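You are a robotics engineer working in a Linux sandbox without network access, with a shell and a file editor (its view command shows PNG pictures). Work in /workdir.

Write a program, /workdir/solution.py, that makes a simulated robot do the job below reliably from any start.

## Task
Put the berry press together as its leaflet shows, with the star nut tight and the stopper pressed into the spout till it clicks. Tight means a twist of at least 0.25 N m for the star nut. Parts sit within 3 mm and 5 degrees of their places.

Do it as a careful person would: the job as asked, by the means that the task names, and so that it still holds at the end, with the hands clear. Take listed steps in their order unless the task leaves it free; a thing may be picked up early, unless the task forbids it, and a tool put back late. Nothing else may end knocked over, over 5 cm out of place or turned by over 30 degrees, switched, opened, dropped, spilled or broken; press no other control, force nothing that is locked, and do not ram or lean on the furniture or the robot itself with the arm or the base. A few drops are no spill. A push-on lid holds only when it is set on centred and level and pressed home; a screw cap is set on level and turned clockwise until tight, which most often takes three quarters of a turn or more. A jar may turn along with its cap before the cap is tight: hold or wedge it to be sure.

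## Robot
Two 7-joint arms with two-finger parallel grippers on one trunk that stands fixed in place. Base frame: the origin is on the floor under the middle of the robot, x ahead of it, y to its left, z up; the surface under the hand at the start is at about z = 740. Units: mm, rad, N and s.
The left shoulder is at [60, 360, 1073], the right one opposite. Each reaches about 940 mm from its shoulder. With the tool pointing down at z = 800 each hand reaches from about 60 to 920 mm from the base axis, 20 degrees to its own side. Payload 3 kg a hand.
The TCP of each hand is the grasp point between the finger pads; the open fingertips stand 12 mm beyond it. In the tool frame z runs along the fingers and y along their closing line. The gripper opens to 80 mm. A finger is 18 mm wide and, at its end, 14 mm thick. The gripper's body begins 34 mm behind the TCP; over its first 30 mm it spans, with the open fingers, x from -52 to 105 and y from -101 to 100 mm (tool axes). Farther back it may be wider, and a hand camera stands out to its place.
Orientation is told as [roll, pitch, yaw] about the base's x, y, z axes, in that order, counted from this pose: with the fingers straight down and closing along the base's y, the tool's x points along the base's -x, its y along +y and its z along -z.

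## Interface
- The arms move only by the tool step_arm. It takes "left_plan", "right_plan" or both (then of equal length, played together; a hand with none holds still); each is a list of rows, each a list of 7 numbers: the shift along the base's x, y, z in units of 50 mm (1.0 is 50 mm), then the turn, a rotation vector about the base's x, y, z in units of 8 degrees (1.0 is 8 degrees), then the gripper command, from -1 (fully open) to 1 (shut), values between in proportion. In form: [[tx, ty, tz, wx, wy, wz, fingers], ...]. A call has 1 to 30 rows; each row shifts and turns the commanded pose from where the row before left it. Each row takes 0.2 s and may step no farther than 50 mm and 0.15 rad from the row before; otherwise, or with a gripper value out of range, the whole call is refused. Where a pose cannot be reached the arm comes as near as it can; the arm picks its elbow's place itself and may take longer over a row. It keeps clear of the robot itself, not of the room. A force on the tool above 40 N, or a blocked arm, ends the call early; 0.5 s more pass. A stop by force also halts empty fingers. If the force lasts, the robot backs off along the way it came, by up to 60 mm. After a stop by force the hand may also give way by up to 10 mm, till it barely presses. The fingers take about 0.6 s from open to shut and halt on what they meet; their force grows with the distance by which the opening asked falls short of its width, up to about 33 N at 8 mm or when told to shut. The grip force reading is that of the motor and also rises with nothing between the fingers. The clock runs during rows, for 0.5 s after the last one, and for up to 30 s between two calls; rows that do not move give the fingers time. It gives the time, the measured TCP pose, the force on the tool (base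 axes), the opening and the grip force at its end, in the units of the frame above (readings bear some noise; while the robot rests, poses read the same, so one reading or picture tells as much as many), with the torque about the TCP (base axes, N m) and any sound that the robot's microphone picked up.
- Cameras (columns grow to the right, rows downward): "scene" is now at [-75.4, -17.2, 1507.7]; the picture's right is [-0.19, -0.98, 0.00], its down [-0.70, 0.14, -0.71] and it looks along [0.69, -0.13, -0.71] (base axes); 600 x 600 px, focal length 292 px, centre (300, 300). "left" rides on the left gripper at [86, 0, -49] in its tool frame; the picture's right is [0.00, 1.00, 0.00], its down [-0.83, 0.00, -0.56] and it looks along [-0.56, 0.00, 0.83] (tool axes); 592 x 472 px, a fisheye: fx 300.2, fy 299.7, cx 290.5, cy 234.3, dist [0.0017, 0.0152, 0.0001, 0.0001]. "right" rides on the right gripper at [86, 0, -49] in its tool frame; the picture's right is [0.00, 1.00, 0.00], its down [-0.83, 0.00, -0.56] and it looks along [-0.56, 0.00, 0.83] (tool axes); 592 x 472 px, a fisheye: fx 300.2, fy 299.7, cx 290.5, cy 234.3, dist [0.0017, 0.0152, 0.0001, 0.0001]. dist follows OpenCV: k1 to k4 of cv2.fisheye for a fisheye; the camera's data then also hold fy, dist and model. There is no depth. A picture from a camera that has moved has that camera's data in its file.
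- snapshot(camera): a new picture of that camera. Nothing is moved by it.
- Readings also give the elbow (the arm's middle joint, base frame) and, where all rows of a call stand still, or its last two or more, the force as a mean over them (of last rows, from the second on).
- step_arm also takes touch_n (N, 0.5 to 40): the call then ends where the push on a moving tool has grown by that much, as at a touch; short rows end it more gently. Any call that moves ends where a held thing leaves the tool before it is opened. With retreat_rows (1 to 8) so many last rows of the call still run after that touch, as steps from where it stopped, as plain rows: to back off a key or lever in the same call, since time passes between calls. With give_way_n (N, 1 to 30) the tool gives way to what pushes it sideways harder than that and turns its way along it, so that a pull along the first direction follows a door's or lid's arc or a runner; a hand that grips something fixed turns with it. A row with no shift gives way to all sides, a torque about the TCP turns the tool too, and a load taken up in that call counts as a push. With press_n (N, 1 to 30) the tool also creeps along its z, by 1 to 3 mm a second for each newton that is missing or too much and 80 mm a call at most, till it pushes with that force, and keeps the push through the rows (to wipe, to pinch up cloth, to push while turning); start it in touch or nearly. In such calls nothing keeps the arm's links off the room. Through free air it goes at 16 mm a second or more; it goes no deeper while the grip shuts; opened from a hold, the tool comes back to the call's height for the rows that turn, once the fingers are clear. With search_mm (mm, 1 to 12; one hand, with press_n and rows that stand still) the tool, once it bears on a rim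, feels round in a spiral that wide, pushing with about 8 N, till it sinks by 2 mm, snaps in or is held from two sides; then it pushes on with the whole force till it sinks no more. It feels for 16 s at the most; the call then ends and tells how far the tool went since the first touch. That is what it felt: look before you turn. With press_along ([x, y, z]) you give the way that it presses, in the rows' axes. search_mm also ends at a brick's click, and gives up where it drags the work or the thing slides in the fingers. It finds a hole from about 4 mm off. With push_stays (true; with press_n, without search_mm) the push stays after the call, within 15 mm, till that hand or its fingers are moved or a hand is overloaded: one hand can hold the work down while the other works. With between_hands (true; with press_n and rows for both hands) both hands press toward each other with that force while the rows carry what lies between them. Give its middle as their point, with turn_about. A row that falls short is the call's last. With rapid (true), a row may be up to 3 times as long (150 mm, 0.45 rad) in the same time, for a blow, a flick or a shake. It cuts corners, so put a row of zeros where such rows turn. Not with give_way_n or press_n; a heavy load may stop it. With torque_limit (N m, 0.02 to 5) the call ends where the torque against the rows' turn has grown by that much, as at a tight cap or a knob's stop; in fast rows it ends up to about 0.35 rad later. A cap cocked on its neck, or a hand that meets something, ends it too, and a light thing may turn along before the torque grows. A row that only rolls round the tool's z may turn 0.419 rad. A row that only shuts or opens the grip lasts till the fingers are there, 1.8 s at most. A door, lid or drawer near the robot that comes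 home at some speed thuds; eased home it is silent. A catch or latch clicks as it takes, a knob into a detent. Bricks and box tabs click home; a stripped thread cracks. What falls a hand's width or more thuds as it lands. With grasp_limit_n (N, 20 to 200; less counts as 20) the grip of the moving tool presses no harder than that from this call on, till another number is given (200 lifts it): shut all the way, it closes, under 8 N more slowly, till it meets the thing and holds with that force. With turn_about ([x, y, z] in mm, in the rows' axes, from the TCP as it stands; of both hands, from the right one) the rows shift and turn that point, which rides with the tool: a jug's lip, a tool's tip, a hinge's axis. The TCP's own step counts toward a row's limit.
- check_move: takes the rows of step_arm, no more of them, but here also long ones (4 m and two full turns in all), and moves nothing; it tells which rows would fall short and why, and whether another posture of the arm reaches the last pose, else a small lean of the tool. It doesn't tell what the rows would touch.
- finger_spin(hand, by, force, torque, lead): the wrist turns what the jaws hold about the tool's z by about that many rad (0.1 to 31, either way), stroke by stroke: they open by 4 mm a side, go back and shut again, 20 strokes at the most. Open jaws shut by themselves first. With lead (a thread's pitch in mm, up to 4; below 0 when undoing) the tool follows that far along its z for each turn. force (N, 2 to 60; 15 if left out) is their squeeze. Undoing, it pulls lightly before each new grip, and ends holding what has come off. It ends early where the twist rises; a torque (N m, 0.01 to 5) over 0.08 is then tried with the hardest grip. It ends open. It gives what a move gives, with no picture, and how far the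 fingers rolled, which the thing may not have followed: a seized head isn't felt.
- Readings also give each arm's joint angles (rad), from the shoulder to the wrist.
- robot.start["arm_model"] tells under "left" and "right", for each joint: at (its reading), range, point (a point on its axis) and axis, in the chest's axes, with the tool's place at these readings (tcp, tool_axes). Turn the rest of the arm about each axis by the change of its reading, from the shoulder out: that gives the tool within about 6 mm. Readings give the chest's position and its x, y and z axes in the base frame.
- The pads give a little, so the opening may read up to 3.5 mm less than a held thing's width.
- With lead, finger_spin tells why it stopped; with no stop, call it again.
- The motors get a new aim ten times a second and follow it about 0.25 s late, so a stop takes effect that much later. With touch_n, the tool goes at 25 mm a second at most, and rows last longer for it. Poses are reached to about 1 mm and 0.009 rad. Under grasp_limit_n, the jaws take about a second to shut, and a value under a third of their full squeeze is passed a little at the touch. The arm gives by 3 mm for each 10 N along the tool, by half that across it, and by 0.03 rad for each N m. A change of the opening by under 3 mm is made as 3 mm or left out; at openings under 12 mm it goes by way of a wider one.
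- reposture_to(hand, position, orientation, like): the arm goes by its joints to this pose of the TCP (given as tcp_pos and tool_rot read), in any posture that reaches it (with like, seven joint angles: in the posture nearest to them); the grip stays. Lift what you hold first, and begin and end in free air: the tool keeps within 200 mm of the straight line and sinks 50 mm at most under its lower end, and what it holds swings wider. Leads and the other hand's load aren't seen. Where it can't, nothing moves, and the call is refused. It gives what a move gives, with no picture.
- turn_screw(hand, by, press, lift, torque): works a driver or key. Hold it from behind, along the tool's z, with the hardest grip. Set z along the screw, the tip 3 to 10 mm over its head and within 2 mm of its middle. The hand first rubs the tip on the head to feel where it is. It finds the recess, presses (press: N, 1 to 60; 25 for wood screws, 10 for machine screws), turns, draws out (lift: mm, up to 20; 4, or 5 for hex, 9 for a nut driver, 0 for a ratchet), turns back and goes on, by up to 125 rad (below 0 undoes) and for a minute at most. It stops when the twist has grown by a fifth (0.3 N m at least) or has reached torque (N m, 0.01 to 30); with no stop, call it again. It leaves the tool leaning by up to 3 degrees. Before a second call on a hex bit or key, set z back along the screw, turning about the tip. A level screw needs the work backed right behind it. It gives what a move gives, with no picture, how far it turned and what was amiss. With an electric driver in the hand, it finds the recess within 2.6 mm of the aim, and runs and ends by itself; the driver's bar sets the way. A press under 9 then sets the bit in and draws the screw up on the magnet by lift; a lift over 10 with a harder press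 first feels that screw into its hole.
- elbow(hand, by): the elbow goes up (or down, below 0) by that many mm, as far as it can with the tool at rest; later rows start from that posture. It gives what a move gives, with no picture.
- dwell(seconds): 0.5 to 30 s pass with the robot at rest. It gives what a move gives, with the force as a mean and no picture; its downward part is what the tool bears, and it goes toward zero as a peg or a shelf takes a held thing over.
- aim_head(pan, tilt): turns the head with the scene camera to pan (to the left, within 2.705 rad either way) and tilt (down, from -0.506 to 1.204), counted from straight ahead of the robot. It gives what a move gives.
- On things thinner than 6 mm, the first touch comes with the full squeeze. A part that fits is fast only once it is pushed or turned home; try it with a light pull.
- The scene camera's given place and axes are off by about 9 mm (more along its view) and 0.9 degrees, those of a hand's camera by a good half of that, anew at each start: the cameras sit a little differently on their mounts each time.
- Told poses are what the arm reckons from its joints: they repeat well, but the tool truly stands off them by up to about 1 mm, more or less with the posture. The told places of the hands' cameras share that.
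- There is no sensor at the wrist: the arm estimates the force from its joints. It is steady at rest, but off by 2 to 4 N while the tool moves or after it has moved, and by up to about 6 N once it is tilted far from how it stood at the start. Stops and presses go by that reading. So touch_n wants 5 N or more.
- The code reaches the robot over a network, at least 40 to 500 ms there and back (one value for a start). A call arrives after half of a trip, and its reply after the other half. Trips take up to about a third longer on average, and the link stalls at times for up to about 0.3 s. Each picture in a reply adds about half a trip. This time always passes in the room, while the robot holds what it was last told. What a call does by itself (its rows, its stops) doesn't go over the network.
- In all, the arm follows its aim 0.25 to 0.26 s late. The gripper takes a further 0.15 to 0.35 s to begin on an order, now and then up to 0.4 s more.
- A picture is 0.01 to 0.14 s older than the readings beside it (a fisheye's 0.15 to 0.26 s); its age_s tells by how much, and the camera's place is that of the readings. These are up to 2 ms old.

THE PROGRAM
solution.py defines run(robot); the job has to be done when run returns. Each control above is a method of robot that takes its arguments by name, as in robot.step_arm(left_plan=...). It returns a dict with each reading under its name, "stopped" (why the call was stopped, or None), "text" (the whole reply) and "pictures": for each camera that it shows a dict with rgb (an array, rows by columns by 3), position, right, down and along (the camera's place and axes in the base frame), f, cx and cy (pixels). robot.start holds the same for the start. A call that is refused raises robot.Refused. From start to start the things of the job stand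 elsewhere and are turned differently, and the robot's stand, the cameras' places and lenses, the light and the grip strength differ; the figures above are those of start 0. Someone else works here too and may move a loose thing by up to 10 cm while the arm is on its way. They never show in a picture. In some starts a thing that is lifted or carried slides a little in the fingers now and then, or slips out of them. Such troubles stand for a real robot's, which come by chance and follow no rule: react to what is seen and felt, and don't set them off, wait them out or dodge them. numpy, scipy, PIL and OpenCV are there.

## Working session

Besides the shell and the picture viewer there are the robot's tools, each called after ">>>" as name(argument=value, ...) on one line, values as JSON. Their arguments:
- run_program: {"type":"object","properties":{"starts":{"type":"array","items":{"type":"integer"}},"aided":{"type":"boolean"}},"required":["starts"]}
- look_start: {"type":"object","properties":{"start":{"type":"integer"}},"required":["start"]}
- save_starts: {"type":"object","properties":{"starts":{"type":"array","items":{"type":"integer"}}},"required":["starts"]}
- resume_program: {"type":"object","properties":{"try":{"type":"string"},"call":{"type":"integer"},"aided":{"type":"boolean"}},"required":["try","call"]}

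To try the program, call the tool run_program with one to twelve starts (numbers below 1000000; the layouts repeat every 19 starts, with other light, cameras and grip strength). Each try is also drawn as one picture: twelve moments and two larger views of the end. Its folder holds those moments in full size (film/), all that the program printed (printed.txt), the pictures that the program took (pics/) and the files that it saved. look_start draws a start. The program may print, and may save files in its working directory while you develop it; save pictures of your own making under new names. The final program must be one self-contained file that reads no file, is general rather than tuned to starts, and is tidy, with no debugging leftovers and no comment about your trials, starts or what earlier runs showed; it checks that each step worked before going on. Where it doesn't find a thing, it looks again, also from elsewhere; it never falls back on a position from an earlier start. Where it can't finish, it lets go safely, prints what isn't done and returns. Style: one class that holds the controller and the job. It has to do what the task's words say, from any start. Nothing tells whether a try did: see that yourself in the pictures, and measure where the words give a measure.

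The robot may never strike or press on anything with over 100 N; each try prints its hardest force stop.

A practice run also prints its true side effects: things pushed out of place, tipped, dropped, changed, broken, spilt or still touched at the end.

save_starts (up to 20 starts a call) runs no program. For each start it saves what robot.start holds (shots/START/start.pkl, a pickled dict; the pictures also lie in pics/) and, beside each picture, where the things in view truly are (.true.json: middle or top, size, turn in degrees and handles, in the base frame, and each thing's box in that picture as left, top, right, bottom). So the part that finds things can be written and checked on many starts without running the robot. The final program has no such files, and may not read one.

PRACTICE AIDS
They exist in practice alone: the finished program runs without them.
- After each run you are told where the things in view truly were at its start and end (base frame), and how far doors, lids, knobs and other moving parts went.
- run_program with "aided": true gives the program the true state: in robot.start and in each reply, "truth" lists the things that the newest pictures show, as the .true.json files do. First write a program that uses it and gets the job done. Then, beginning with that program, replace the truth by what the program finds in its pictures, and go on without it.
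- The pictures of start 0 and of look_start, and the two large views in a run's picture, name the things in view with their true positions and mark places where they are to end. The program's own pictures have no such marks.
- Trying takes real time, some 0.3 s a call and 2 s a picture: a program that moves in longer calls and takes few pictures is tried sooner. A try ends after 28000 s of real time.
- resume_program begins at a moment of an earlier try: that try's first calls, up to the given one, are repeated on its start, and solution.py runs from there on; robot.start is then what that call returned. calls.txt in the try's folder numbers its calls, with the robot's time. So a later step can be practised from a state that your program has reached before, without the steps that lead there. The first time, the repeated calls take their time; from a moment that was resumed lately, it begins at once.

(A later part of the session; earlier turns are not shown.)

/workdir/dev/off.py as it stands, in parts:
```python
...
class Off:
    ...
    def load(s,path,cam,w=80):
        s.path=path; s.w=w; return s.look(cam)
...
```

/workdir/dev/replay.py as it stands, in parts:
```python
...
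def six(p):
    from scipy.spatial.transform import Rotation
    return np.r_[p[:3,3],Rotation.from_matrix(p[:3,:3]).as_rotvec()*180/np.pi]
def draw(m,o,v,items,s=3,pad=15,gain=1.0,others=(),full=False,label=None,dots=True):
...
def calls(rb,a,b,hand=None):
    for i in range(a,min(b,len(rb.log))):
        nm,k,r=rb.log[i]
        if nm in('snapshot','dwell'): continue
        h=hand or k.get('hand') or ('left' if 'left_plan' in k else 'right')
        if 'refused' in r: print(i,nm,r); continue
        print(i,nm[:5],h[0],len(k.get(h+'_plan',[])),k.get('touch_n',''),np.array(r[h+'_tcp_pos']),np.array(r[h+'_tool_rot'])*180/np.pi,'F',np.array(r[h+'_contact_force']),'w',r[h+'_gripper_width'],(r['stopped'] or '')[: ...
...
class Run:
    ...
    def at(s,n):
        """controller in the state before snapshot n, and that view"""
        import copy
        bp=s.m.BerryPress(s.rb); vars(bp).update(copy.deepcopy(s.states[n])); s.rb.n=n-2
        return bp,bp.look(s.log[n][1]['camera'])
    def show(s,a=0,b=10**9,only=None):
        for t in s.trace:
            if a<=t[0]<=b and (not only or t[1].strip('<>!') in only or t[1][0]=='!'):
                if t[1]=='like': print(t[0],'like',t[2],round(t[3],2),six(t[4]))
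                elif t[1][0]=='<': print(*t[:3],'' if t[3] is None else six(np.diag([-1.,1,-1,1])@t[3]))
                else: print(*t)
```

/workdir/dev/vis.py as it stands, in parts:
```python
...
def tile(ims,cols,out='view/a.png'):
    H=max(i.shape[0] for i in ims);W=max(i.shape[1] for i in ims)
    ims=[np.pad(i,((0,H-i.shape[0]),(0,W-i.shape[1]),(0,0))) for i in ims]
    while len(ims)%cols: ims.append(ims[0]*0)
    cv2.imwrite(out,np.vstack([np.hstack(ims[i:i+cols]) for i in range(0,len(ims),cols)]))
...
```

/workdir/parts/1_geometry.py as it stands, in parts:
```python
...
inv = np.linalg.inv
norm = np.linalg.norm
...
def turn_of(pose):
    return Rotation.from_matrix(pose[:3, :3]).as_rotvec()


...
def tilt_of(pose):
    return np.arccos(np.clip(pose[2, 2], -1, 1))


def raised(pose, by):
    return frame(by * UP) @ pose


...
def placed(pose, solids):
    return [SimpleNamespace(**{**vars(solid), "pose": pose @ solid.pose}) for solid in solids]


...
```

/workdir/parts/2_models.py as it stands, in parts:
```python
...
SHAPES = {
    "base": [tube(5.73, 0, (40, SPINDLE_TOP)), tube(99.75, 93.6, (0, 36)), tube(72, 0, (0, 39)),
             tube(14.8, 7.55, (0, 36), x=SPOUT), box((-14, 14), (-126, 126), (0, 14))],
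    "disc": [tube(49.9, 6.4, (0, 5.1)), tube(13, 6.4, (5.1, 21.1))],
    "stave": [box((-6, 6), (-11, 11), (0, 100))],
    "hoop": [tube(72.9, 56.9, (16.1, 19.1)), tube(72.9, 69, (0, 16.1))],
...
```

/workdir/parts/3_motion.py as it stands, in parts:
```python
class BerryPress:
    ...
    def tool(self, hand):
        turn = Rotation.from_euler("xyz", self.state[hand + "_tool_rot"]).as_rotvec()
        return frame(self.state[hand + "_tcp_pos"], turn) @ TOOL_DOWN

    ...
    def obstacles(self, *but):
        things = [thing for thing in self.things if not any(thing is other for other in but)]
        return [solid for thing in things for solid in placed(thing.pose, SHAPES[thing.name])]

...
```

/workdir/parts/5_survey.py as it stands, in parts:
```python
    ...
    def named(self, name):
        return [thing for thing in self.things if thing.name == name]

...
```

>>> run_program(starts=[2,3,4,5,6,7,8,9,10,11])

```text
start 2: the program ran to its end; ended at 493 s after 277 calls; force stops 0; side effects: none; picture: runs/019_start2/film.png
truly, at the start (base frame, mm): oak stave middle [496.0, 408.0, 796.0], turned -78.0 degrees; oak stave middle [504.0, 369.0, 796.0], turned -78.0 degrees; oak stave middle [512.0, 330.0, 796.0], turned -78.0 degrees; oak stave middle [521.0, 291.0, 796.0], turned -78.0 degrees; oak stave middle [537.0, 417.0, 796.0], turned -78.0 degrees; oak stave middle [545.0, 378.0, 796.0], turned -78.0 degrees; oak stave middle [554.0, 339.0, 796.0], turned -78.0 degrees; oak stave middle [562.0, 299.0, 796.0], turned -78.0 degrees; oak stave middle [578.0, 426.0, 796.0], turned -78.0 degrees; oak stave middle [586.0, 386.0, 796.0], turned -78.0 degrees; oak stave middle [595.0, 347.0, 796.0], turned -78.0 degrees; oak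 stave middle [603.0, 308.0, 796.0], turned -78.0 degrees; drain disc middle [597.0, -101.0, 750.0], turned -104.0 degrees; beech plunger middle [366.0, -174.0, 766.0], turned -50.0 degrees; basket hoop middle [547.0, -284.0, 749.0], turned -178.0 degrees; walnut spacer middle [627.0, 0.0, 751.0], turned -87.0 degrees
truly, at the end (base frame, mm): oak stave middle [510.0, 150.0, 812.0], turned -180.0 degrees; oak stave middle [540.0, 142.0, 812.0], turned 150.0 degrees; oak stave middle [562.0, 120.0, 812.0], turned 120.0 degrees; oak stave middle [570.0, 90.0, 812.0], turned 90.0 degrees; oak stave middle [458.0, 60.0, 812.0], turned -60.0 degrees; oak stave middle [450.0, 90.0, 812.0], turned -90.0 degrees; oak stave middle [458.0, 120.0, 812.0], turned -120.0 degrees; oak stave middle [480.0, 142.0, 812.0], turned -150.0 degrees; oak stave middle [578.0, 426.0, 796.0], turned -78.0 degrees; oak stave middle [586.0, 386.0, 796.0], turned -78.0 degrees; oak stave middle [510.0, 30.0, 812.0], turned 180.0 degrees; oak stave middle [480.0, 38.0, 812.0], turned -30.0 degrees; drain disc middle [510.0, 90.0, 790.0], turned -117.0 degrees; beech plunger middle [366.0, -174.0, 766.0], turned -50.0 degrees; basket hoop middle [547.0, -284.0, 749.0], turned -178.0 degrees; walnut spacer middle [627.0, 0.0, 751.0], turned -87.0 degrees
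stave 10: the stave does not sit in its place

start 3: the program ran to its end; ended at 518 s after 314 calls; force stops 0; side effects: none; picture: runs/019_start3/film.png
truly, at the start (base frame, mm): oak stave middle [531.0, 445.0, 796.0], turned -117.0 degrees; oak stave middle [513.0, 410.0, 796.0], turned -117.0 degrees; oak stave middle [494.0, 374.0, 796.0], turned -117.0 degrees; oak stave middle [476.0, 339.0, 796.0], turned -117.0 degrees; oak stave middle [568.0, 426.0, 796.0], turned -117.0 degrees; oak stave middle [550.0, 390.0, 796.0], turned -117.0 degrees; oak stave middle [532.0, 355.0, 796.0], turned -117.0 degrees; oak stave middle [513.0, 319.0, 796.0], turned -117.0 degrees; oak stave middle [606.0, 407.0, 796.0], turned -117.0 degrees; oak stave middle [587.0, 371.0, 796.0], turned -117.0 degrees; oak stave middle [569.0, 336.0, 796.0], turned -117.0 degrees; oak stave middle [551.0, 300.0, 796.0], turned -117.0 degrees; drain disc middle [348.0, 23.0, 750.0], turned 140.0 degrees; beech plunger middle [400.0, -227.0, 766.0], turned 121.0 degrees; basket hoop middle [607.0, -113.0, 749.0], turned -73.0 degrees; walnut spacer middle [679.0, 135.0, 751.0], turned 88.0 degrees
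truly, at the end (base frame, mm): oak stave middle [510.0, 201.0, 812.0], turned 180.0 degrees; oak stave middle [540.0, 192.0, 812.0], turned 151.0 degrees; oak stave middle [562.0, 170.0, 812.0], turned 120.0 degrees; oak stave middle [571.0, 140.0, 812.0], turned 90.0 degrees; oak stave middle [458.0, 110.0, 812.0], turned -60.0 degrees; oak stave middle [450.0, 140.0, 812.0], turned -89.0 degrees; oak stave middle [458.0, 170.0, 812.0], turned -119.0 degrees; oak stave middle [480.0, 192.0, 812.0], turned -150.0 degrees; oak stave middle [606.0, 407.0, 796.0], turned -117.0 degrees; oak stave middle [540.0, 88.0, 812.0], turned -150.0 degrees; oak stave middle [510.0, 80.0, 812.0], turned 180.0 degrees; oak stave middle [480.0, 88.0, 812.0], turned -30.0 degrees; drain disc middle [510.0, 140.0, 790.0], turned -164.0 degrees; beech plunger middle [400.0, -227.0, 766.0], turned 121.0 degrees; basket hoop middle [607.0, -113.0, 749.0], turned -73.0 degrees; walnut spacer middle [679.0, 135.0, 751.0], turned 88.0 degrees
stave 11: the stave does not sit in its place

start 4: the program ran to its end; ended at 348 s after 241 calls; force stops 0; side effects: none; picture: runs/019_start4/film.png
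truly, at the start (base frame, mm): oak stave middle [648.0, 280.0, 796.0], turned -112.0 degrees; oak stave middle [633.0, 243.0, 796.0], turned -112.0 degrees; oak stave middle [618.0, 206.0, 796.0], turned -112.0 degrees; oak stave middle [603.0, 169.0, 796.0], turned -112.0 degrees; oak stave middle [687.0, 264.0, 796.0], turned -112.0 degrees; oak stave middle [672.0, 227.0, 796.0], turned -112.0 degrees; oak stave middle [657.0, 190.0, 796.0], turned -112.0 degrees; oak stave middle [642.0, 153.0, 796.0], turned -112.0 degrees; oak stave middle [726.0, 248.0, 796.0], turned -112.0 degrees; oak stave middle [711.0, 211.0, 796.0], turned -112.0 degrees; oak stave middle [696.0, 174.0, 796.0], turned -112.0 degrees; oak stave middle [681.0, 137.0, 796.0], turned -112.0 degrees; drain disc middle [416.0, -103.0, 750.0], turned -163.0 degrees; beech plunger middle [470.0, -312.0, 766.0], turned 137.0 degrees; basket hoop middle [670.0, -243.0, 749.0], turned -5.0 degrees; walnut spacer middle [567.0, -469.0, 751.0], turned -27.0 degrees
truly, at the end (base frame, mm): oak stave middle [560.0, 50.0, 812.0], turned 180.0 degrees; oak stave middle [590.0, 43.0, 812.0], turned 150.0 degrees; oak stave middle [612.0, 20.0, 812.0], turned 120.0 degrees; oak stave middle [620.0, -10.0, 812.0], turned 89.0 degrees; oak stave middle [508.0, -40.0, 812.0], turned -60.0 degrees; oak stave middle [500.0, -10.0, 812.0], turned -90.0 degrees; oak stave middle [508.0, 20.0, 812.0], turned -120.0 degrees; oak stave middle [530.0, 42.0, 812.0], turned -150.0 degrees; oak stave middle [726.0, 249.0, 796.0], turned -112.0 degrees; oak stave middle [711.0, 212.0, 796.0], turned -112.0 degrees; oak stave middle [700.0, 171.0, 796.0], turned -112.0 degrees; oak stave middle [597.0, 97.0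, 773.0], turned -17.0 degrees; drain disc middle [560.0, -11.0, 790.0], turned 167.0 degrees; beech plunger middle [470.0, -312.0, 766.0], turned 137.0 degrees; basket hoop middle [670.0, -243.0, 749.0], turned -5.0 degrees; walnut spacer middle [567.0, -469.0, 751.0], turned -27.0 degrees
stave 9: the stave slipped out of the fingers

start 5: the program ran to its end; ended at 543 s after 326 calls; force stops 0; side effects: none; picture: runs/019_start5/film.png
truly, at the start (base frame, mm): oak stave middle [529.0, 318.0, 796.0], turned -106.0 degrees; oak stave middle [518.0, 279.0, 796.0], turned -106.0 degrees; oak stave middle [507.0, 241.0, 796.0], turned -106.0 degrees; oak stave middle [497.0, 202.0, 796.0], turned -106.0 degrees; oak stave middle [569.0, 306.0, 796.0], turned -106.0 degrees; oak stave middle [559.0, 268.0, 796.0], turned -106.0 degrees; oak stave middle [548.0, 229.0, 796.0], turned -106.0 degrees; oak stave middle [537.0, 191.0, 796.0], turned -106.0 degrees; oak stave middle [610.0, 295.0, 796.0], turned -106.0 degrees; oak stave middle [599.0, 256.0, 796.0], turned -106.0 degrees; oak stave middle [588.0, 218.0, 796.0], turned -106.0 degrees; oak stave middle [577.0, 179.0, 796.0], turned -106.0 degrees; drain disc middle [257.0, 85.0, 750.0], turned 145.0 degrees; beech plunger middle [354.0, -391.0, 766.0], turned -4.0 degrees; basket hoop middle [647.0, -352.0, 749.0], turned -105.0 degrees; walnut spacer middle [408.0, -139.0, 751.0], turned 48.0 degrees
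truly, at the end (base frame, mm): oak stave middle [460.0, 100.0, 812.0], turned 180.0 degrees; oak stave middle [490.0, 92.0, 812.0], turned 150.0 degrees; oak stave middle [512.0, 70.0, 812.0], turned 120.0 degrees; oak stave middle [520.0, 40.0, 812.0], turned 89.0 degrees; oak stave middle [408.0, 10.0, 812.0], turned -60.0 degrees; oak stave middle [400.0, 40.0, 812.0], turned -88.0 degrees; oak stave middle [409.0, 70.0, 812.0], turned -120.0 degrees; oak stave middle [430.0, 92.0, 812.0], turned -150.0 degrees; oak stave middle [512.0, 10.0, 812.0], turned 60.0 degrees; oak stave middle [490.0, -12.0, 812.0], turned 30.0 degrees; oak stave middle [460.0, -20.0, 812.0], turned -179.0 degrees; oak stave middle [430.0, -12.0, 812.0], turned -31.0 degrees; drain disc middle [460.0, 40.0, 790.0], turned -156.0 degrees; beech plunger middle [354.0, -391.0, 766.0], turned -4.0 degrees; basket hoop middle [460.0, 40.0, 856.0], turned -90.0 degrees; walnut spacer middle [408.0, -139.0, 751.0], turned 48.0 degrees
the plunger: the right arm fell short of its aim

start 6: the program ran to its end; ended at 495 s after 290 calls; force stops 0; side effects: none; picture: runs/019_start6/film.png
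truly, at the start (base frame, mm): oak stave middle [486.0, 379.0, 796.0], turned -95.0 degrees; oak stave middle [483.0, 339.0, 796.0], turned -95.0 degrees; oak stave middle [479.0, 299.0, 796.0], turned -95.0 degrees; oak stave middle [475.0, 259.0, 796.0], turned -95.0 degrees; oak stave middle [528.0, 375.0, 796.0], turned -95.0 degrees; oak stave middle [524.0, 335.0, 796.0], turned -95.0 degrees; oak stave middle [521.0, 295.0, 796.0], turned -95.0 degrees; oak stave middle [517.0, 256.0, 796.0], turned -95.0 degrees; oak stave middle [570.0, 371.0, 796.0], turned -95.0 degrees; oak stave middle [566.0, 332.0, 796.0], turned -95.0 degrees; oak stave middle [563.0, 292.0, 796.0], turned -95.0 degrees; oak stave middle [559.0, 252.0, 796.0], turned -95.0 degrees; drain disc middle [321.0, -72.0, 750.0], turned -101.0 degrees; beech plunger middle [384.0, -226.0, 766.0], turned 167.0 degrees; basket hoop middle [599.0, -186.0, 749.0], turned -21.0 degrees; walnut spacer middle [747.0, -347.0, 751.0], turned 39.0 degrees
truly, at the end (base frame, mm): oak stave middle [510.0, 100.0, 812.0], turned 180.0 degrees; oak stave middle [540.0, 92.0, 812.0], turned 150.0 degrees; oak stave middle [562.0, 70.0, 812.0], turned 119.0 degrees; oak stave middle [570.0, 40.0, 812.0], turned 90.0 degrees; oak stave middle [458.0, 10.0, 812.0], turned -59.0 degrees; oak stave middle [450.0, 40.0, 812.0], turned -90.0 degrees; oak stave middle [458.0, 70.0, 812.0], turned -120.0 degrees; oak stave middle [480.0, 92.0, 812.0], turned -150.0 degrees; oak stave middle [570.0, 371.0, 796.0], turned -95.0 degrees; oak stave middle [566.0, 332.0, 796.0], turned -95.0 degrees; oak stave middle [510.0, -20.0, 812.0], turned 180.0 degrees; oak stave middle [480.0, -12.0, 812.0], turned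 -30.0 degrees; drain disc middle [510.0, 40.0, 790.0], turned -147.0 degrees; beech plunger middle [384.0, -226.0, 766.0], turned 167.0 degrees; basket hoop middle [599.0, -186.0, 749.0], turned -21.0 degrees; walnut spacer middle [747.0, -347.0, 751.0], turned 39.0 degrees
stave 10: the stave does not sit in its place

start 7: the program ran to its end; ended at 545 s after 358 calls; force stops 0; side effects: none; picture: runs/019_start7/film.png
truly, at the start (base frame, mm): oak stave middle [520.0, 289.0, 796.0], turned -70.0 degrees; oak stave middle [534.0, 251.0, 796.0], turned -70.0 degrees; oak stave middle [548.0, 214.0, 796.0], turned -70.0 degrees; oak stave middle [561.0, 176.0, 796.0], turned -70.0 degrees; oak stave middle [560.0, 303.0, 796.0], turned -70.0 degrees; oak stave middle [573.0, 266.0, 796.0], turned -70.0 degrees; oak stave middle [587.0, 228.0, 796.0], turned -70.0 degrees; oak stave middle [601.0, 190.0, 796.0], turned -70.0 degrees; oak stave middle [599.0, 317.0, 796.0], turned -70.0 degrees; oak stave middle [613.0, 280.0, 796.0], turned -70.0 degrees; oak stave middle [627.0, 242.0, 796.0], turned -70.0 degrees; oak stave middle [640.0, 205.0, 796.0], turned -70.0 degrees; drain disc middle [341.0, -138.0, 750.0], turned 135.0 degrees; beech plunger middle [356.0, -298.0, 766.0], turned 119.0 degrees; basket hoop middle [566.0, -147.0, 749.0], turned -82.0 degrees; walnut spacer middle [599.0, -395.0, 751.0], turned -95.0 degrees
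truly, at the end (base frame, mm): oak stave middle [460.0, 98.0, 812.0], turned 179.0 degrees; oak stave middle [490.0, 92.0, 812.0], turned 150.0 degrees; oak stave middle [512.0, 70.0, 812.0], turned 120.0 degrees; oak stave middle [517.0, 39.0, 812.0], turned 90.0 degrees; oak stave middle [400.0, 40.0, 812.0], turned -90.0 degrees; oak stave middle [408.0, 70.0, 812.0], turned -120.0 degrees; oak stave middle [431.0, 92.0, 812.0], turned -150.0 degrees; oak stave middle [408.0, 10.0, 812.0], turned -60.0 degrees; oak stave middle [430.0, -12.0, 812.0], turned -30.0 degrees; oak stave middle [460.0, -20.0, 812.0], turned -180.0 degrees; oak stave middle [490.0, -12.0, 812.0], turned 30.0 degrees; oak stave middle [512.0, 10.0, 812.0], turned 60.0 degrees; drain disc middle [460.0, 40.0, 790.0], turned 106.0 degrees; beech plunger middle [356.0, -298.0, 766.0], turned 119.0 degrees; basket hoop middle [459.0, 39.0, 856.0], turned -83.0 degrees; walnut spacer middle [599.0, -395.0, 751.0], turned -95.0 degrees
the plunger: the right arm fell short of its aim

start 8: the program ran to its end; ended at 434 s after 277 calls; force stops 0; side effects: none; picture: runs/019_start8/film.png
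truly, at the start (base frame, mm): oak stave middle [528.0, 390.0, 796.0], turned -87.0 degrees; oak stave middle [530.0, 350.0, 796.0], turned -87.0 degrees; oak stave middle [532.0, 310.0, 796.0], turned -87.0 degrees; oak stave middle [535.0, 270.0, 796.0], turned -87.0 degrees; oak stave middle [569.0, 393.0, 796.0], turned -87.0 degrees; oak stave middle [572.0, 353.0, 796.0], turned -87.0 degrees; oak stave middle [574.0, 313.0, 796.0], turned -87.0 degrees; oak stave middle [577.0, 273.0, 796.0], turned -87.0 degrees; oak stave middle [611.0, 395.0, 796.0], turned -87.0 degrees; oak stave middle [614.0, 355.0, 796.0], turned -87.0 degrees; oak stave middle [616.0, 315.0, 796.0], turned -87.0 degrees; oak stave middle [619.0, 275.0, 796.0], turned -87.0 degrees; drain disc middle [382.0, -182.0, 750.0], turned -133.0 degrees; beech plunger middle [397.0, -415.0, 766.0], turned -10.0 degrees; basket hoop middle [562.0, -218.0, 749.0], turned -74.0 degrees; walnut spacer middle [641.0, -374.0, 751.0], turned 14.0 degrees
truly, at the end (base frame, mm): oak stave middle [510.0, 100.0, 812.0], turned -180.0 degrees; oak stave middle [540.0, 92.0, 812.0], turned 151.0 degrees; oak stave middle [562.0, 70.0, 812.0], turned 120.0 degrees; oak stave middle [570.0, 40.0, 812.0], turned 90.0 degrees; oak stave middle [458.0, 10.0, 812.0], turned -60.0 degrees; oak stave middle [450.0, 40.0, 812.0], turned -91.0 degrees; oak stave middle [458.0, 70.0, 812.0], turned -120.0 degrees; oak stave middle [480.0, 92.0, 812.0], turned -150.0 degrees; oak stave middle [611.0, 395.0, 796.0], turned -87.0 degrees; oak stave middle [614.0, 355.0, 796.0], turned -87.0 degrees; oak stave middle [510.0, -20.0, 812.0], turned -180.0 degrees; oak stave middle [480.0, -12.0, 812.0], turned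 -30.0 degrees; drain disc middle [510.0, 40.0, 790.0], turned -163.0 degrees; beech plunger middle [397.0, -415.0, 766.0], turned -10.0 degrees; basket hoop middle [562.0, -218.0, 749.0], turned -74.0 degrees; walnut spacer middle [641.0, -374.0, 751.0], turned 14.0 degrees
stave 10: the stave does not sit in its place

start 9: the program ran to its end; ended at 447 s after 282 calls; force stops 0; side effects: none; picture: runs/019_start9/film.png
truly, at the start (base frame, mm): oak stave middle [517.0, 314.0, 796.0], turned -92.0 degrees; oak stave middle [516.0, 274.0, 796.0], turned -92.0 degrees; oak stave middle [514.0, 234.0, 796.0], turned -92.0 degrees; oak stave middle [513.0, 194.0, 796.0], turned -92.0 degrees; oak stave middle [559.0, 312.0, 796.0], turned -92.0 degrees; oak stave middle [558.0, 272.0, 796.0], turned -92.0 degrees; oak stave middle [556.0, 232.0, 796.0], turned -92.0 degrees; oak stave middle [555.0, 192.0, 796.0], turned -92.0 degrees; oak stave middle [601.0, 311.0, 796.0], turned -92.0 degrees; oak stave middle [600.0, 271.0, 796.0], turned -92.0 degrees; oak stave middle [598.0, 231.0, 796.0], turned -92.0 degrees; oak stave middle [597.0, 191.0, 796.0], turned -92.0 degrees; drain disc middle [398.0, -163.0, 750.0], turned 117.0 degrees; beech plunger middle [644.0, -429.0, 766.0], turned -170.0 degrees; basket hoop middle [680.0, -234.0, 749.0], turned 10.0 degrees; walnut spacer middle [863.0, -317.0, 751.0], turned 29.0 degrees
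truly, at the end (base frame, mm): oak stave middle [560.0, 50.0, 812.0], turned 180.0 degrees; oak stave middle [590.0, 42.0, 812.0], turned 150.0 degrees; oak stave middle [612.0, 21.0, 812.0], turned 120.0 degrees; oak stave middle [620.0, -10.0, 812.0], turned 90.0 degrees; oak stave middle [508.0, -41.0, 812.0], turned -61.0 degrees; oak stave middle [500.0, -11.0, 812.0], turned -90.0 degrees; oak stave middle [509.0, 20.0, 812.0], turned -121.0 degrees; oak stave middle [530.0, 42.0, 812.0], turned -150.0 degrees; oak stave middle [601.0, 311.0, 796.0], turned -92.0 degrees; oak stave middle [600.0, 271.0, 796.0], turned -92.0 degrees; oak stave middle [681.0, 185.0, 746.0], turned 30.0 degrees; oak stave middle [530.0, -62.0, 812.0], turned -30.0 degrees; drain disc middle [560.0, -10.0, 790.0], turned 87.0 degrees; beech plunger middle [644.0, -429.0, 766.0], turned -170.0 degrees; basket hoop middle [680.0, -234.0, 749.0], turned 10.0 degrees; walnut spacer middle [863.0, -317.0, 751.0], turned 29.0 degrees
stave 10: the stave slipped out of the fingers

start 10: the program ran to its end; ended at 666 s after 421 calls; force stops 0; side effects: none; picture: runs/019_start10/film.png
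truly, at the start (base frame, mm): oak stave middle [490.0, 459.0, 796.0], turned -65.0 degrees; oak stave middle [506.0, 423.0, 796.0], turned -65.0 degrees; oak stave middle [523.0, 387.0, 796.0], turned -65.0 degrees; oak stave middle [540.0, 350.0, 796.0], turned -65.0 degrees; oak stave middle [528.0, 477.0, 796.0], turned -65.0 degrees; oak stave middle [545.0, 440.0, 796.0], turned -65.0 degrees; oak stave middle [561.0, 404.0, 796.0], turned -65.0 degrees; oak stave middle [578.0, 368.0, 796.0], turned -65.0 degrees; oak stave middle [566.0, 494.0, 796.0], turned -65.0 degrees; oak stave middle [583.0, 458.0, 796.0], turned -65.0 degrees; oak stave middle [599.0, 422.0, 796.0], turned -65.0 degrees; oak stave middle [616.0, 385.0, 796.0], turned -65.0 degrees; drain disc middle [316.0, 12.0, 750.0], turned 139.0 degrees; beech plunger middle [378.0, -130.0, 766.0], turned -89.0 degrees; basket hoop middle [549.0, -50.0, 749.0], turned 79.0 degrees; walnut spacer middle [581.0, -279.0, 751.0], turned -50.0 degrees
truly, at the end (base frame, mm): oak stave middle [520.0, 140.0, 812.0], turned 90.0 degrees; oak stave middle [512.0, 170.0, 812.0], turned 120.0 degrees; oak stave middle [490.0, 193.0, 812.0], turned 150.0 degrees; oak stave middle [460.0, 200.0, 812.0], turned 180.0 degrees; oak stave middle [430.0, 192.0, 812.0], turned -150.0 degrees; oak stave middle [408.0, 170.0, 812.0], turned -122.0 degrees; oak stave middle [400.0, 140.0, 812.0], turned -90.0 degrees; oak stave middle [408.0, 110.0, 812.0], turned -60.0 degrees; oak stave middle [430.0, 88.0, 812.0], turned -30.0 degrees; oak stave middle [460.0, 80.0, 812.0], turned 180.0 degrees; oak stave middle [490.0, 88.0, 812.0], turned -150.0 degrees; oak stave middle [512.0, 110.0, 812.0], turned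 60.0 degrees; drain disc middle [460.0, 140.0, 790.0], turned -160.0 degrees; beech plunger middle [460.0, 139.0, 827.0], turned -119.0 degrees; basket hoop middle [460.0, 141.0, 856.0], turned 63.0 degrees; walnut spacer middle [570.0, -248.0, 751.0], turned -1.0 degrees
the second spacer: the right arm was stopped on its way: stopped in row 10 (right hand): the held thing left the tool; the commanded pose is now the measured one

start 11: the program ran to its end; ended at 1048 s after 479 calls; force stops 0; side effects: none; picture: runs/019_start11/film.png
truly, at the start (base frame, mm): oak stave middle [535.0, 240.0, 796.0], turned -100.0 degrees; oak stave middle [528.0, 200.0, 796.0], turned -100.0 degrees; oak stave middle [521.0, 161.0, 796.0], turned -100.0 degrees; oak stave middle [514.0, 122.0, 796.0], turned -100.0 degrees; oak stave middle [577.0, 232.0, 796.0], turned -100.0 degrees; oak stave middle [569.0, 193.0, 796.0], turned -100.0 degrees; oak stave middle [562.0, 154.0, 796.0], turned -100.0 degrees; oak stave middle [555.0, 114.0, 796.0], turned -100.0 degrees; oak stave middle [618.0, 225.0, 796.0], turned -100.0 degrees; oak stave middle [611.0, 185.0, 796.0], turned -100.0 degrees; oak stave middle [604.0, 146.0, 796.0], turned -100.0 degrees; oak stave middle [596.0, 107.0, 796.0], turned -100.0 degrees; drain disc middle [456.0, -267.0, 750.0], turned -155.0 degrees; beech plunger middle [421.0, -440.0, 766.0], turned -125.0 degrees; basket hoop middle [633.0, -348.0, 749.0], turned -97.0 degrees; walnut spacer middle [776.0, -386.0, 751.0], turned -161.0 degrees
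truly, at the end (base frame, mm): oak stave middle [560.0, -50.0, 812.0], turned -180.0 degrees; oak stave middle [590.0, -58.0, 812.0], turned 150.0 degrees; oak stave middle [612.0, -80.0, 812.0], turned 121.0 degrees; oak stave middle [620.0, -110.0, 812.0], turned 90.0 degrees; oak stave middle [508.0, -140.0, 812.0], turned -60.0 degrees; oak stave middle [500.0, -110.0, 812.0], turned -91.0 degrees; oak stave middle [508.0, -80.0, 812.0], turned -120.0 degrees; oak stave middle [530.0, -58.0, 812.0], turned -150.0 degrees; oak stave middle [612.0, -140.0, 812.0], turned 60.0 degrees; oak stave middle [590.0, -162.0, 812.0], turned 30.0 degrees; oak stave middle [560.0, -170.0, 812.0], turned -180.0 degrees; oak stave middle [530.0, -162.0, 812.0], turned -30.0 degrees; drain disc middle [560.0, -110.0, 790.0], turned -171.0 degrees; beech plunger middle [560.0, -110.0, 827.0], turned -110.0 degrees; basket hoop middle [560.0, -110.0, 856.0], turned -82.0 degrees; walnut spacer middle [559.0, -110.0, 886.0], turned -176.0 degrees
the stopper: the stopper does not sit in its place
```

```bash
cd /workdir
cat > dev/r2.py <<'EOF'
from replay import *
TD=np.diag([-1.,1,-1,1])
for st in range(2,12):
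    r=Run(f'019_start{st}'); out=[]; last=None
    for t in r.trace:
        if t[1]=='>grasp': name=t[2][1]
        if t[1]=='<grasp': last=t[3]
        if t[1]=='<see_load':
            d=six(t[3])[:3]-six(last)[:3]; ang=np.degrees(np.linalg.norm(r.m.turn_of(t[3]@np.linalg.inv(last))))
            if np.abs(d).max()>2 or ang>2: out.append(f'{t[0]}:{name} {d.round(1)} {ang:.1f}')
            last=t[3]
    stops=[(i,x[2]['stopped'][:60].split('): ')[-1][:22]) for i,x in enumerate(r.log) if x[2].get('stopped')]
    snd=[(i,t[7:]) for i,x in enumerate(r.log) for t in x[2].get('text','').splitlines() if t.startswith('heard')]
    print(st,out,'\n   ',stops,'\n   ',snd)
EOF
python3 dev/r2.py
```

```text
2 [] 
    [] 
    []
3 ['71:stave [-0.6  0.2  4. ] 0.4', '261:stave [-0.2  0.5  3.2] 0.6'] 
    [] 
    [(58, 'thud')]
4 ['216:stave [-0.2 -0.1  2.9] 0.8'] 
    [(96, 'the force on the tool '), (235, 'the held thing left th')] 
    [(235, 'thud')]
5 ['92:stave [-1.1  0.5  2. ] 1.0', '161:stave [-1.   0.2  2.6] 1.4'] 
    [(278, 'the force on the tool '), (282, 'the force on the tool '), (289, 'the force on the tool ')] 
    []
6 ['272:stave [ 2.  -0.1  0. ] 1.4', '275:stave [-2.   0.1 -0. ] 1.5'] 
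    [] 
    [(57, 'thud')]
7 ['104:stave [-1.1 -0.5  2.3] 0.9', '161:stave [0.2 0.1 3.3] 1.3', '197:stave [-1.1 -0.1  2.3] 1.1', '257:stave [-0.7 -0.1  4.4] 0.8'] 
    [(81, 'the force on the tool '), (204, 'the force on the tool '), (292, 'the force on the tool ')] 
    [(60, 'thud')]
8 ['71:stave [-0.5 -0.2  2.3] 1.5'] 
    [] 
    [(57, 'thud')]
9 ['84:stave [-0.6  0.   4.3] 0.6', '148:stave [-0.2 -0.2  3.8] 1.0'] 
    [(276, 'the held thing left th')] 
    [(70, 'thud')]
10 ['187:stave [-0.9 -0.   2.1] 1.1', '272:stave [2.2 0.2 0. ] 1.4', '275:stave [-2.6 -0.3  1.7] 0.6', '326:stave [-0.4 -0.1  2. ] 1.0'] 
    [(415, 'the held thing left th')] 
    [(415, 'thud')]
11 ['158:stave [2.5 0.5 5. ] 2.9', '161:stave [-3.2  0.3 -0.1] 1.9', '227:stave [-0.4  0.2  3. ] 0.8', '284:stave [0.2 0.1 3.5] 0.3', '446:stopper [-1.2 -0.5  0.3] 2.4'] 
    [(430, 'the force on the tool '), (433, 'the twist at the wrist'), (461, 'the force on the tool ')] 
    [(57, 'thud'), (469, 'snap')]
```

```bash
cd /workdir && cat > dev/r2.py <<'EOF'
from replay import *
ims=[]
for st,n in ((4,235),(9,276),(10,415)):
    r=Run(f'019_start{st}'); calls(r.rb,n-3,n+1)
    h='left' if st!=10 else 'right'
    k=[i for i in r.states if i>n and r.log[i][1]['camera']==h][0]
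    bp,v=r.at(k); ims.append(draw(r.m,bp,v,[],s=600,full=True,label=st))
r=Run('019_start2'); r.show(268,272,['like','sits'])
k=[t for t in r.trace if t[1]=='like'][-1] ; bp,v=r.at(271); ims.append(draw(r.m,bp,v,[(r.m.SHAPES['stave'],k[4])],s=478,pad=60,others=bp.obstacles(bp.named('stave')[0])[:0]))
tile(ims,2)
for st in (2,3,6,8,11):
    r=Run(f'019_start{st}'); k=[t for t in r.trace if t[1]=='>sits'][-1][0]; r.show(k,k,['like'])
for st in (5,7):
    r=Run(f'019_start{st}'); n=len(r.log); calls(r.rb,n-12,n); print(r.log[n-8][2]['text'][-900:])
EOF
python3 dev/r2.py | grep -v "^chest\|^head\|^left\|^None\|^[0-9]* !"
```

```text
232 step_ l 1  [679.6 136.9 848.2] [  0.11   0.17 -22.23] F [-1.3 -0.1  4.6] w 21.1  
235 step_ l 21  [ 609.9   45.  1040. ] [ 0.11 -0.29 16.39] F [0.4 0.9 1.3] w 0.0 stopped in row 11 (left hand): ['heard: thud']
273 step_ l 1  [597.7 231.4 848. ] [ 0.   -0.11 -2.12] F [ 0.6 -0.7 -0.3] w 21.1  
276 step_ l 19  [597.4 232.1 986. ] [-0.11 -0.11 -2.12] F [-1.3 -0.9 -1.1] w 0.0 stopped in row 4 (left hand):  
412 step_ r 1  [ 581.2 -279.3  760.3] [-0.17  0.11  0.  ] F [-0.1 -1.5  0.9] w 44.5  
415 step_ r 19  [ 547.  -162.   964.9] [0.23 0.   0.29] F [-0.1 -2.1  0.1] w 34.6 stopped in row 10 (right hand) ['heard: thud']
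271 >sits [None, 'stave', None]
271 <sits False 
473 like ['stopper'] 0.28 [ 446.32 -108.86  765.02   -0.04    0.06   14.91]
315 step_ r 5 8 [459.3 -24.7 892.2] [-0.11  0.11 -0.23] F [-1.  -0.1 -1.1] w 16.3  
316 step_ r 1  [459.4 -24.7 892.4] [-0.11  0.11 -0.23] F [-1.3  0.8  0. ] w 34.2  
319 step_ r 15  [ 353.3 -390.4  885.2] [  0.17  -0.17 -14.73] F [0.1 0.9 0.4] w 52.2  
02, -0.007, -0.004]
right_tcp_pos: [353.3, -390.4, 885.2]
right_tool_rot: [0.003, -0.003, -0.257]
right_contact_force: [0.1, 0.9, 0.4]
right_torque: [-0.09, 0.07, -0.24]
right_gripper_width: 52.2
right_grasp_force: 0.1
right_joint angles: [0.815, -0.738, -1.211, 2.969, -1.052, 0.806, 0.848]
right_elbow: [-14.9, -552.1, 1326.0]
right hand out of reach, approached as far as the arm can: row 13 (row 13: the arm would meet the robot's body; short by 29.0 mm and 0.0 rad)
right joints allow a turn about the tool's z of: [1.571, 0.0]
347 step_ r 5 8 [459.3 -25.2 892.3] [-0.29 -0.11  0.23] F [0.5 0.2 0.7] w 15.3  
348 step_ r 1  [459.5 -24.7 892.1] [-0.29 -0.11  0.23] F [0.2 0.  2.1] w 34.5  
351 step_ r 13  [ 357.4 -296.8  845.3] [ 0.23 -0.17 -0.11] F [2.  0.1 1. ] w 52.4  
0, -0.005, -0.002]
right_tcp_pos: [357.4, -296.8, 845.3]
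right_tool_rot: [0.004, -0.003, -0.002]
right_contact_force: [2.0, 0.1, 1.0]
right_torque: [-0.06, 0.21, 0.21]
right_gripper_width: 52.4
right_grasp_force: 0.1
right_joint angles: [1.25, -0.379, -1.314, 2.957, -0.937, 0.456, 0.84]
right_elbow: [105.0, -478.1, 1373.9]
right hand out of reach, approached as far as the arm can: row 12 (row 12: the arm would meet the robot's body; short by 21.0 mm and 0.0 rad)
right joints allow a turn about the tool's z of: [1.571, 0.0]
```

View /workdir/view/a.png

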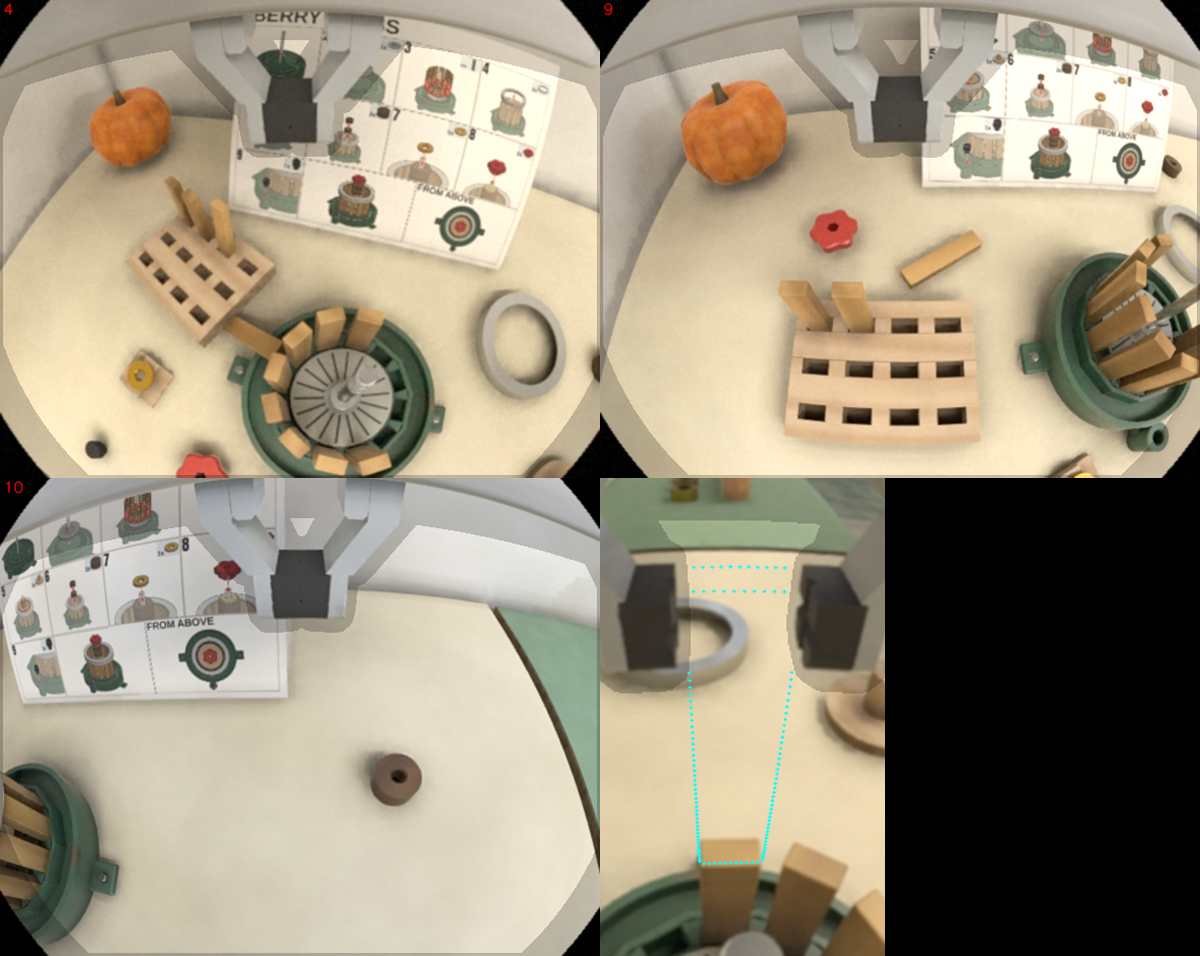

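```bash
cd /workdir
cat > dev/r2.py <<'EOF'
from replay import *
r=Run('019_start7'); m=r.m; ims=[]
ks=[t[0] for t in r.trace if t[1]=='>sits']; print(ks)
r.show(0,10**9,['sits']) if 0 else None
for t,u in zip(r.trace,r.trace[1:]):
    if t[1]=='like' and u[1]=='<sits': print(t[0],t[2],round(t[3],2),six(t[4]), np.degrees(m.tilt_of(t[4])).round(1))
ks=[k for k in r.states if 330<k<356]; print(ks)
for k in (ks[-5],ks[-3],ks[-1]):
    bp,v=r.at(k); ims.append(draw(m,bp,v,[(m.SHAPES['base'],bp.bench)],s=600,pad=70,dots=False,label=k))
tile(ims,2)
EOF
python3 dev/r2.py
```

```text
[62, 84, 111, 129, 150, 165, 183, 207, 228, 246, 266, 311, 331, 350]
62 ['disc'] 0.76 [459.25  41.51 780.2    0.03  -0.08 -30.01] 0.1
84 ['stave'] 0.56 [518.19  39.01 760.29  -0.25   0.02 179.97] 0.2
111 ['stave'] 0.58 [ 509.17   68.69  761.24    1.55    0.68 -150.02] 1.2
129 ['stave'] 0.6 [ 488.67   90.61  760.69    0.57    0.65 -120.03] 0.7
150 ['stave'] 0.57 [458.93  98.33 761.02   0.11   0.41 -90.03] 0.4
165 ['stave'] 0.54 [429.98  90.73 760.77  -0.23   0.   -60.03] 0.2
183 ['stave'] 0.57 [407.49  69.47 760.81   0.18   0.72 -30.03] 0.7
207 ['stave'] 0.62 [399.95  39.52 761.31  -0.03   0.49  -0.03] 0.5
228 ['stave'] 0.7 [407.86  10.57 761.06  -0.05   0.63  29.97] 0.6
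246 ['stave'] 0.7 [428.59 -11.52 761.2   -0.2    0.42  59.97] 0.4
266 ['stave'] 0.47 [458.56 -21.43 760.26  -0.15   0.38 -90.03] 0.4
311 ['stave'] 0.64 [488.17 -11.46 761.62  -0.2    0.16 119.97] 0.2
331 ['stave'] 0.53 [509.6    9.85 761.53  -0.94   0.21 149.97] 0.7
350 ['hoop'] 0.64 [458.47  40.42 846.01   0.18  -0.04  -0.01] 0.2
[331, 335, 340, 343, 346, 350, 354]
```

View /workdir/view/a.png

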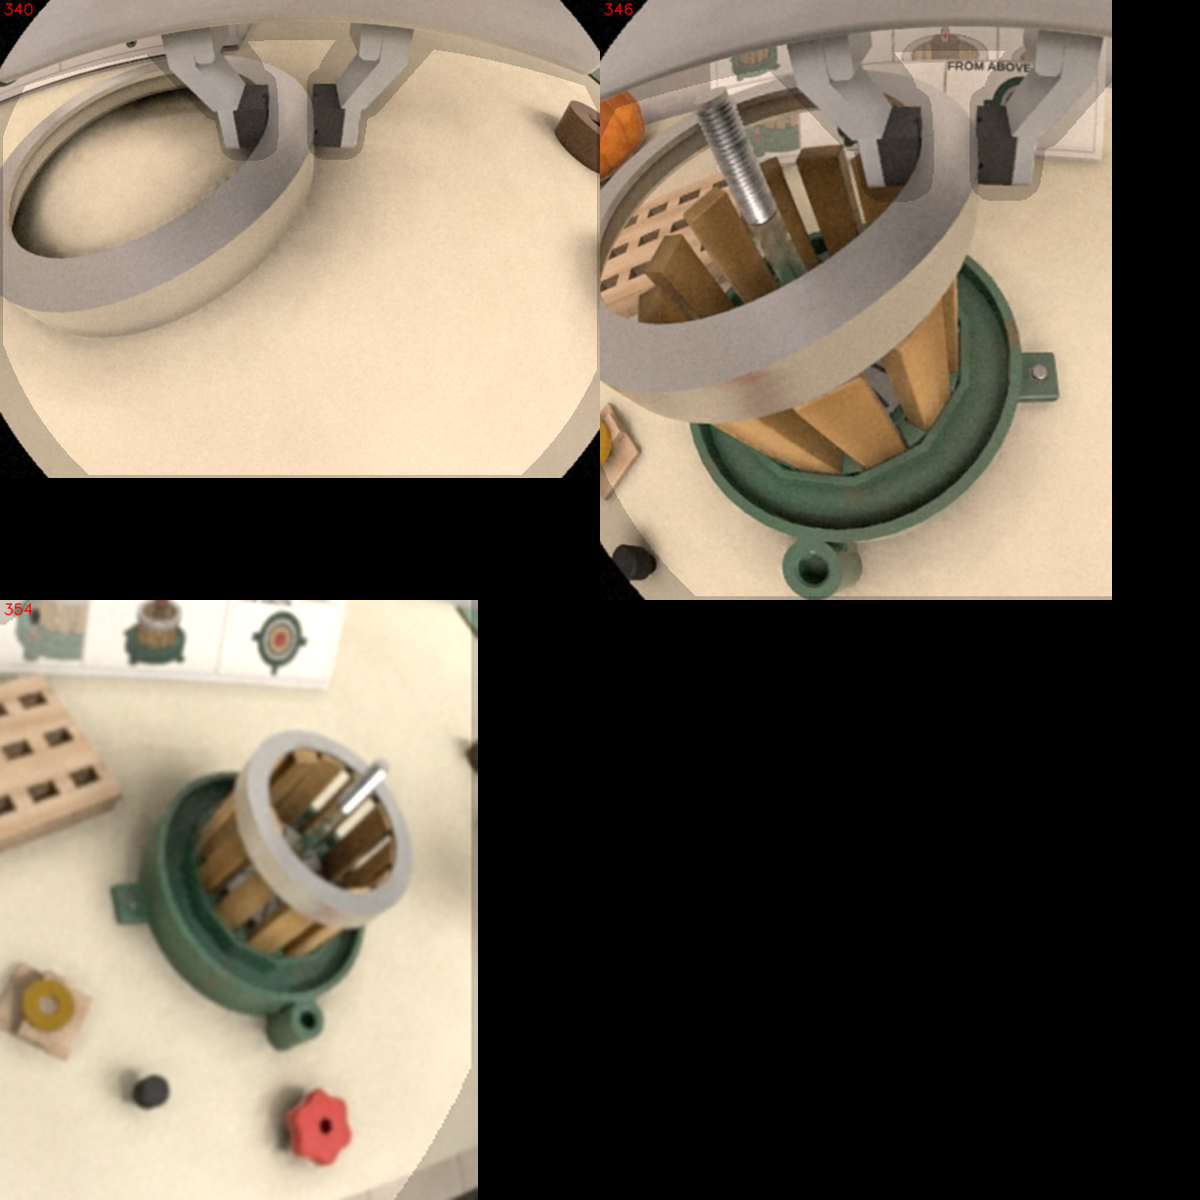

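```bash
cd /workdir && cat > dev/r2.py <<'EOF'
from replay import *
ims=[]
for run in ('019_start7','019_start5'):
    r=Run(run); m=r.m
    k=[t[0] for t in r.trace if t[1]=='>sits' and t[2][1]=='hoop'][0]
    for n in (k-4,k):
        bp,v=r.at(n); st=[(m.SHAPES['stave'],t.pose) for t in bp.named('stave')]
        hp=v.tool@bp.load.pose if bp.load else m.raised(bp.bench,106)
        print(run,n,six(m.inv(bp.bench)@hp))
        oth=[s for t in bp.named('stave') for s in m.placed(t.pose,m.SHAPES['stave'])]+m.placed(hp,m.SHAPES['hoop'])
        ims.append(draw(m,bp,v,st,s=640,pad=20,others=oth,label=n))
tile(ims,2)
EOF
python3 dev/r2.py
```

```text
019_start7 346 [ -0.11  -0.52 139.64   0.07   0.1    0.15]
019_start7 350 [  0.   0. 106.   0.   0.  -0.]
019_start5 314 [  0.28  -0.27 140.34   0.27   0.07  14.72]
019_start5 318 [  0.   0. 106.   0.   0.  -0.]
```

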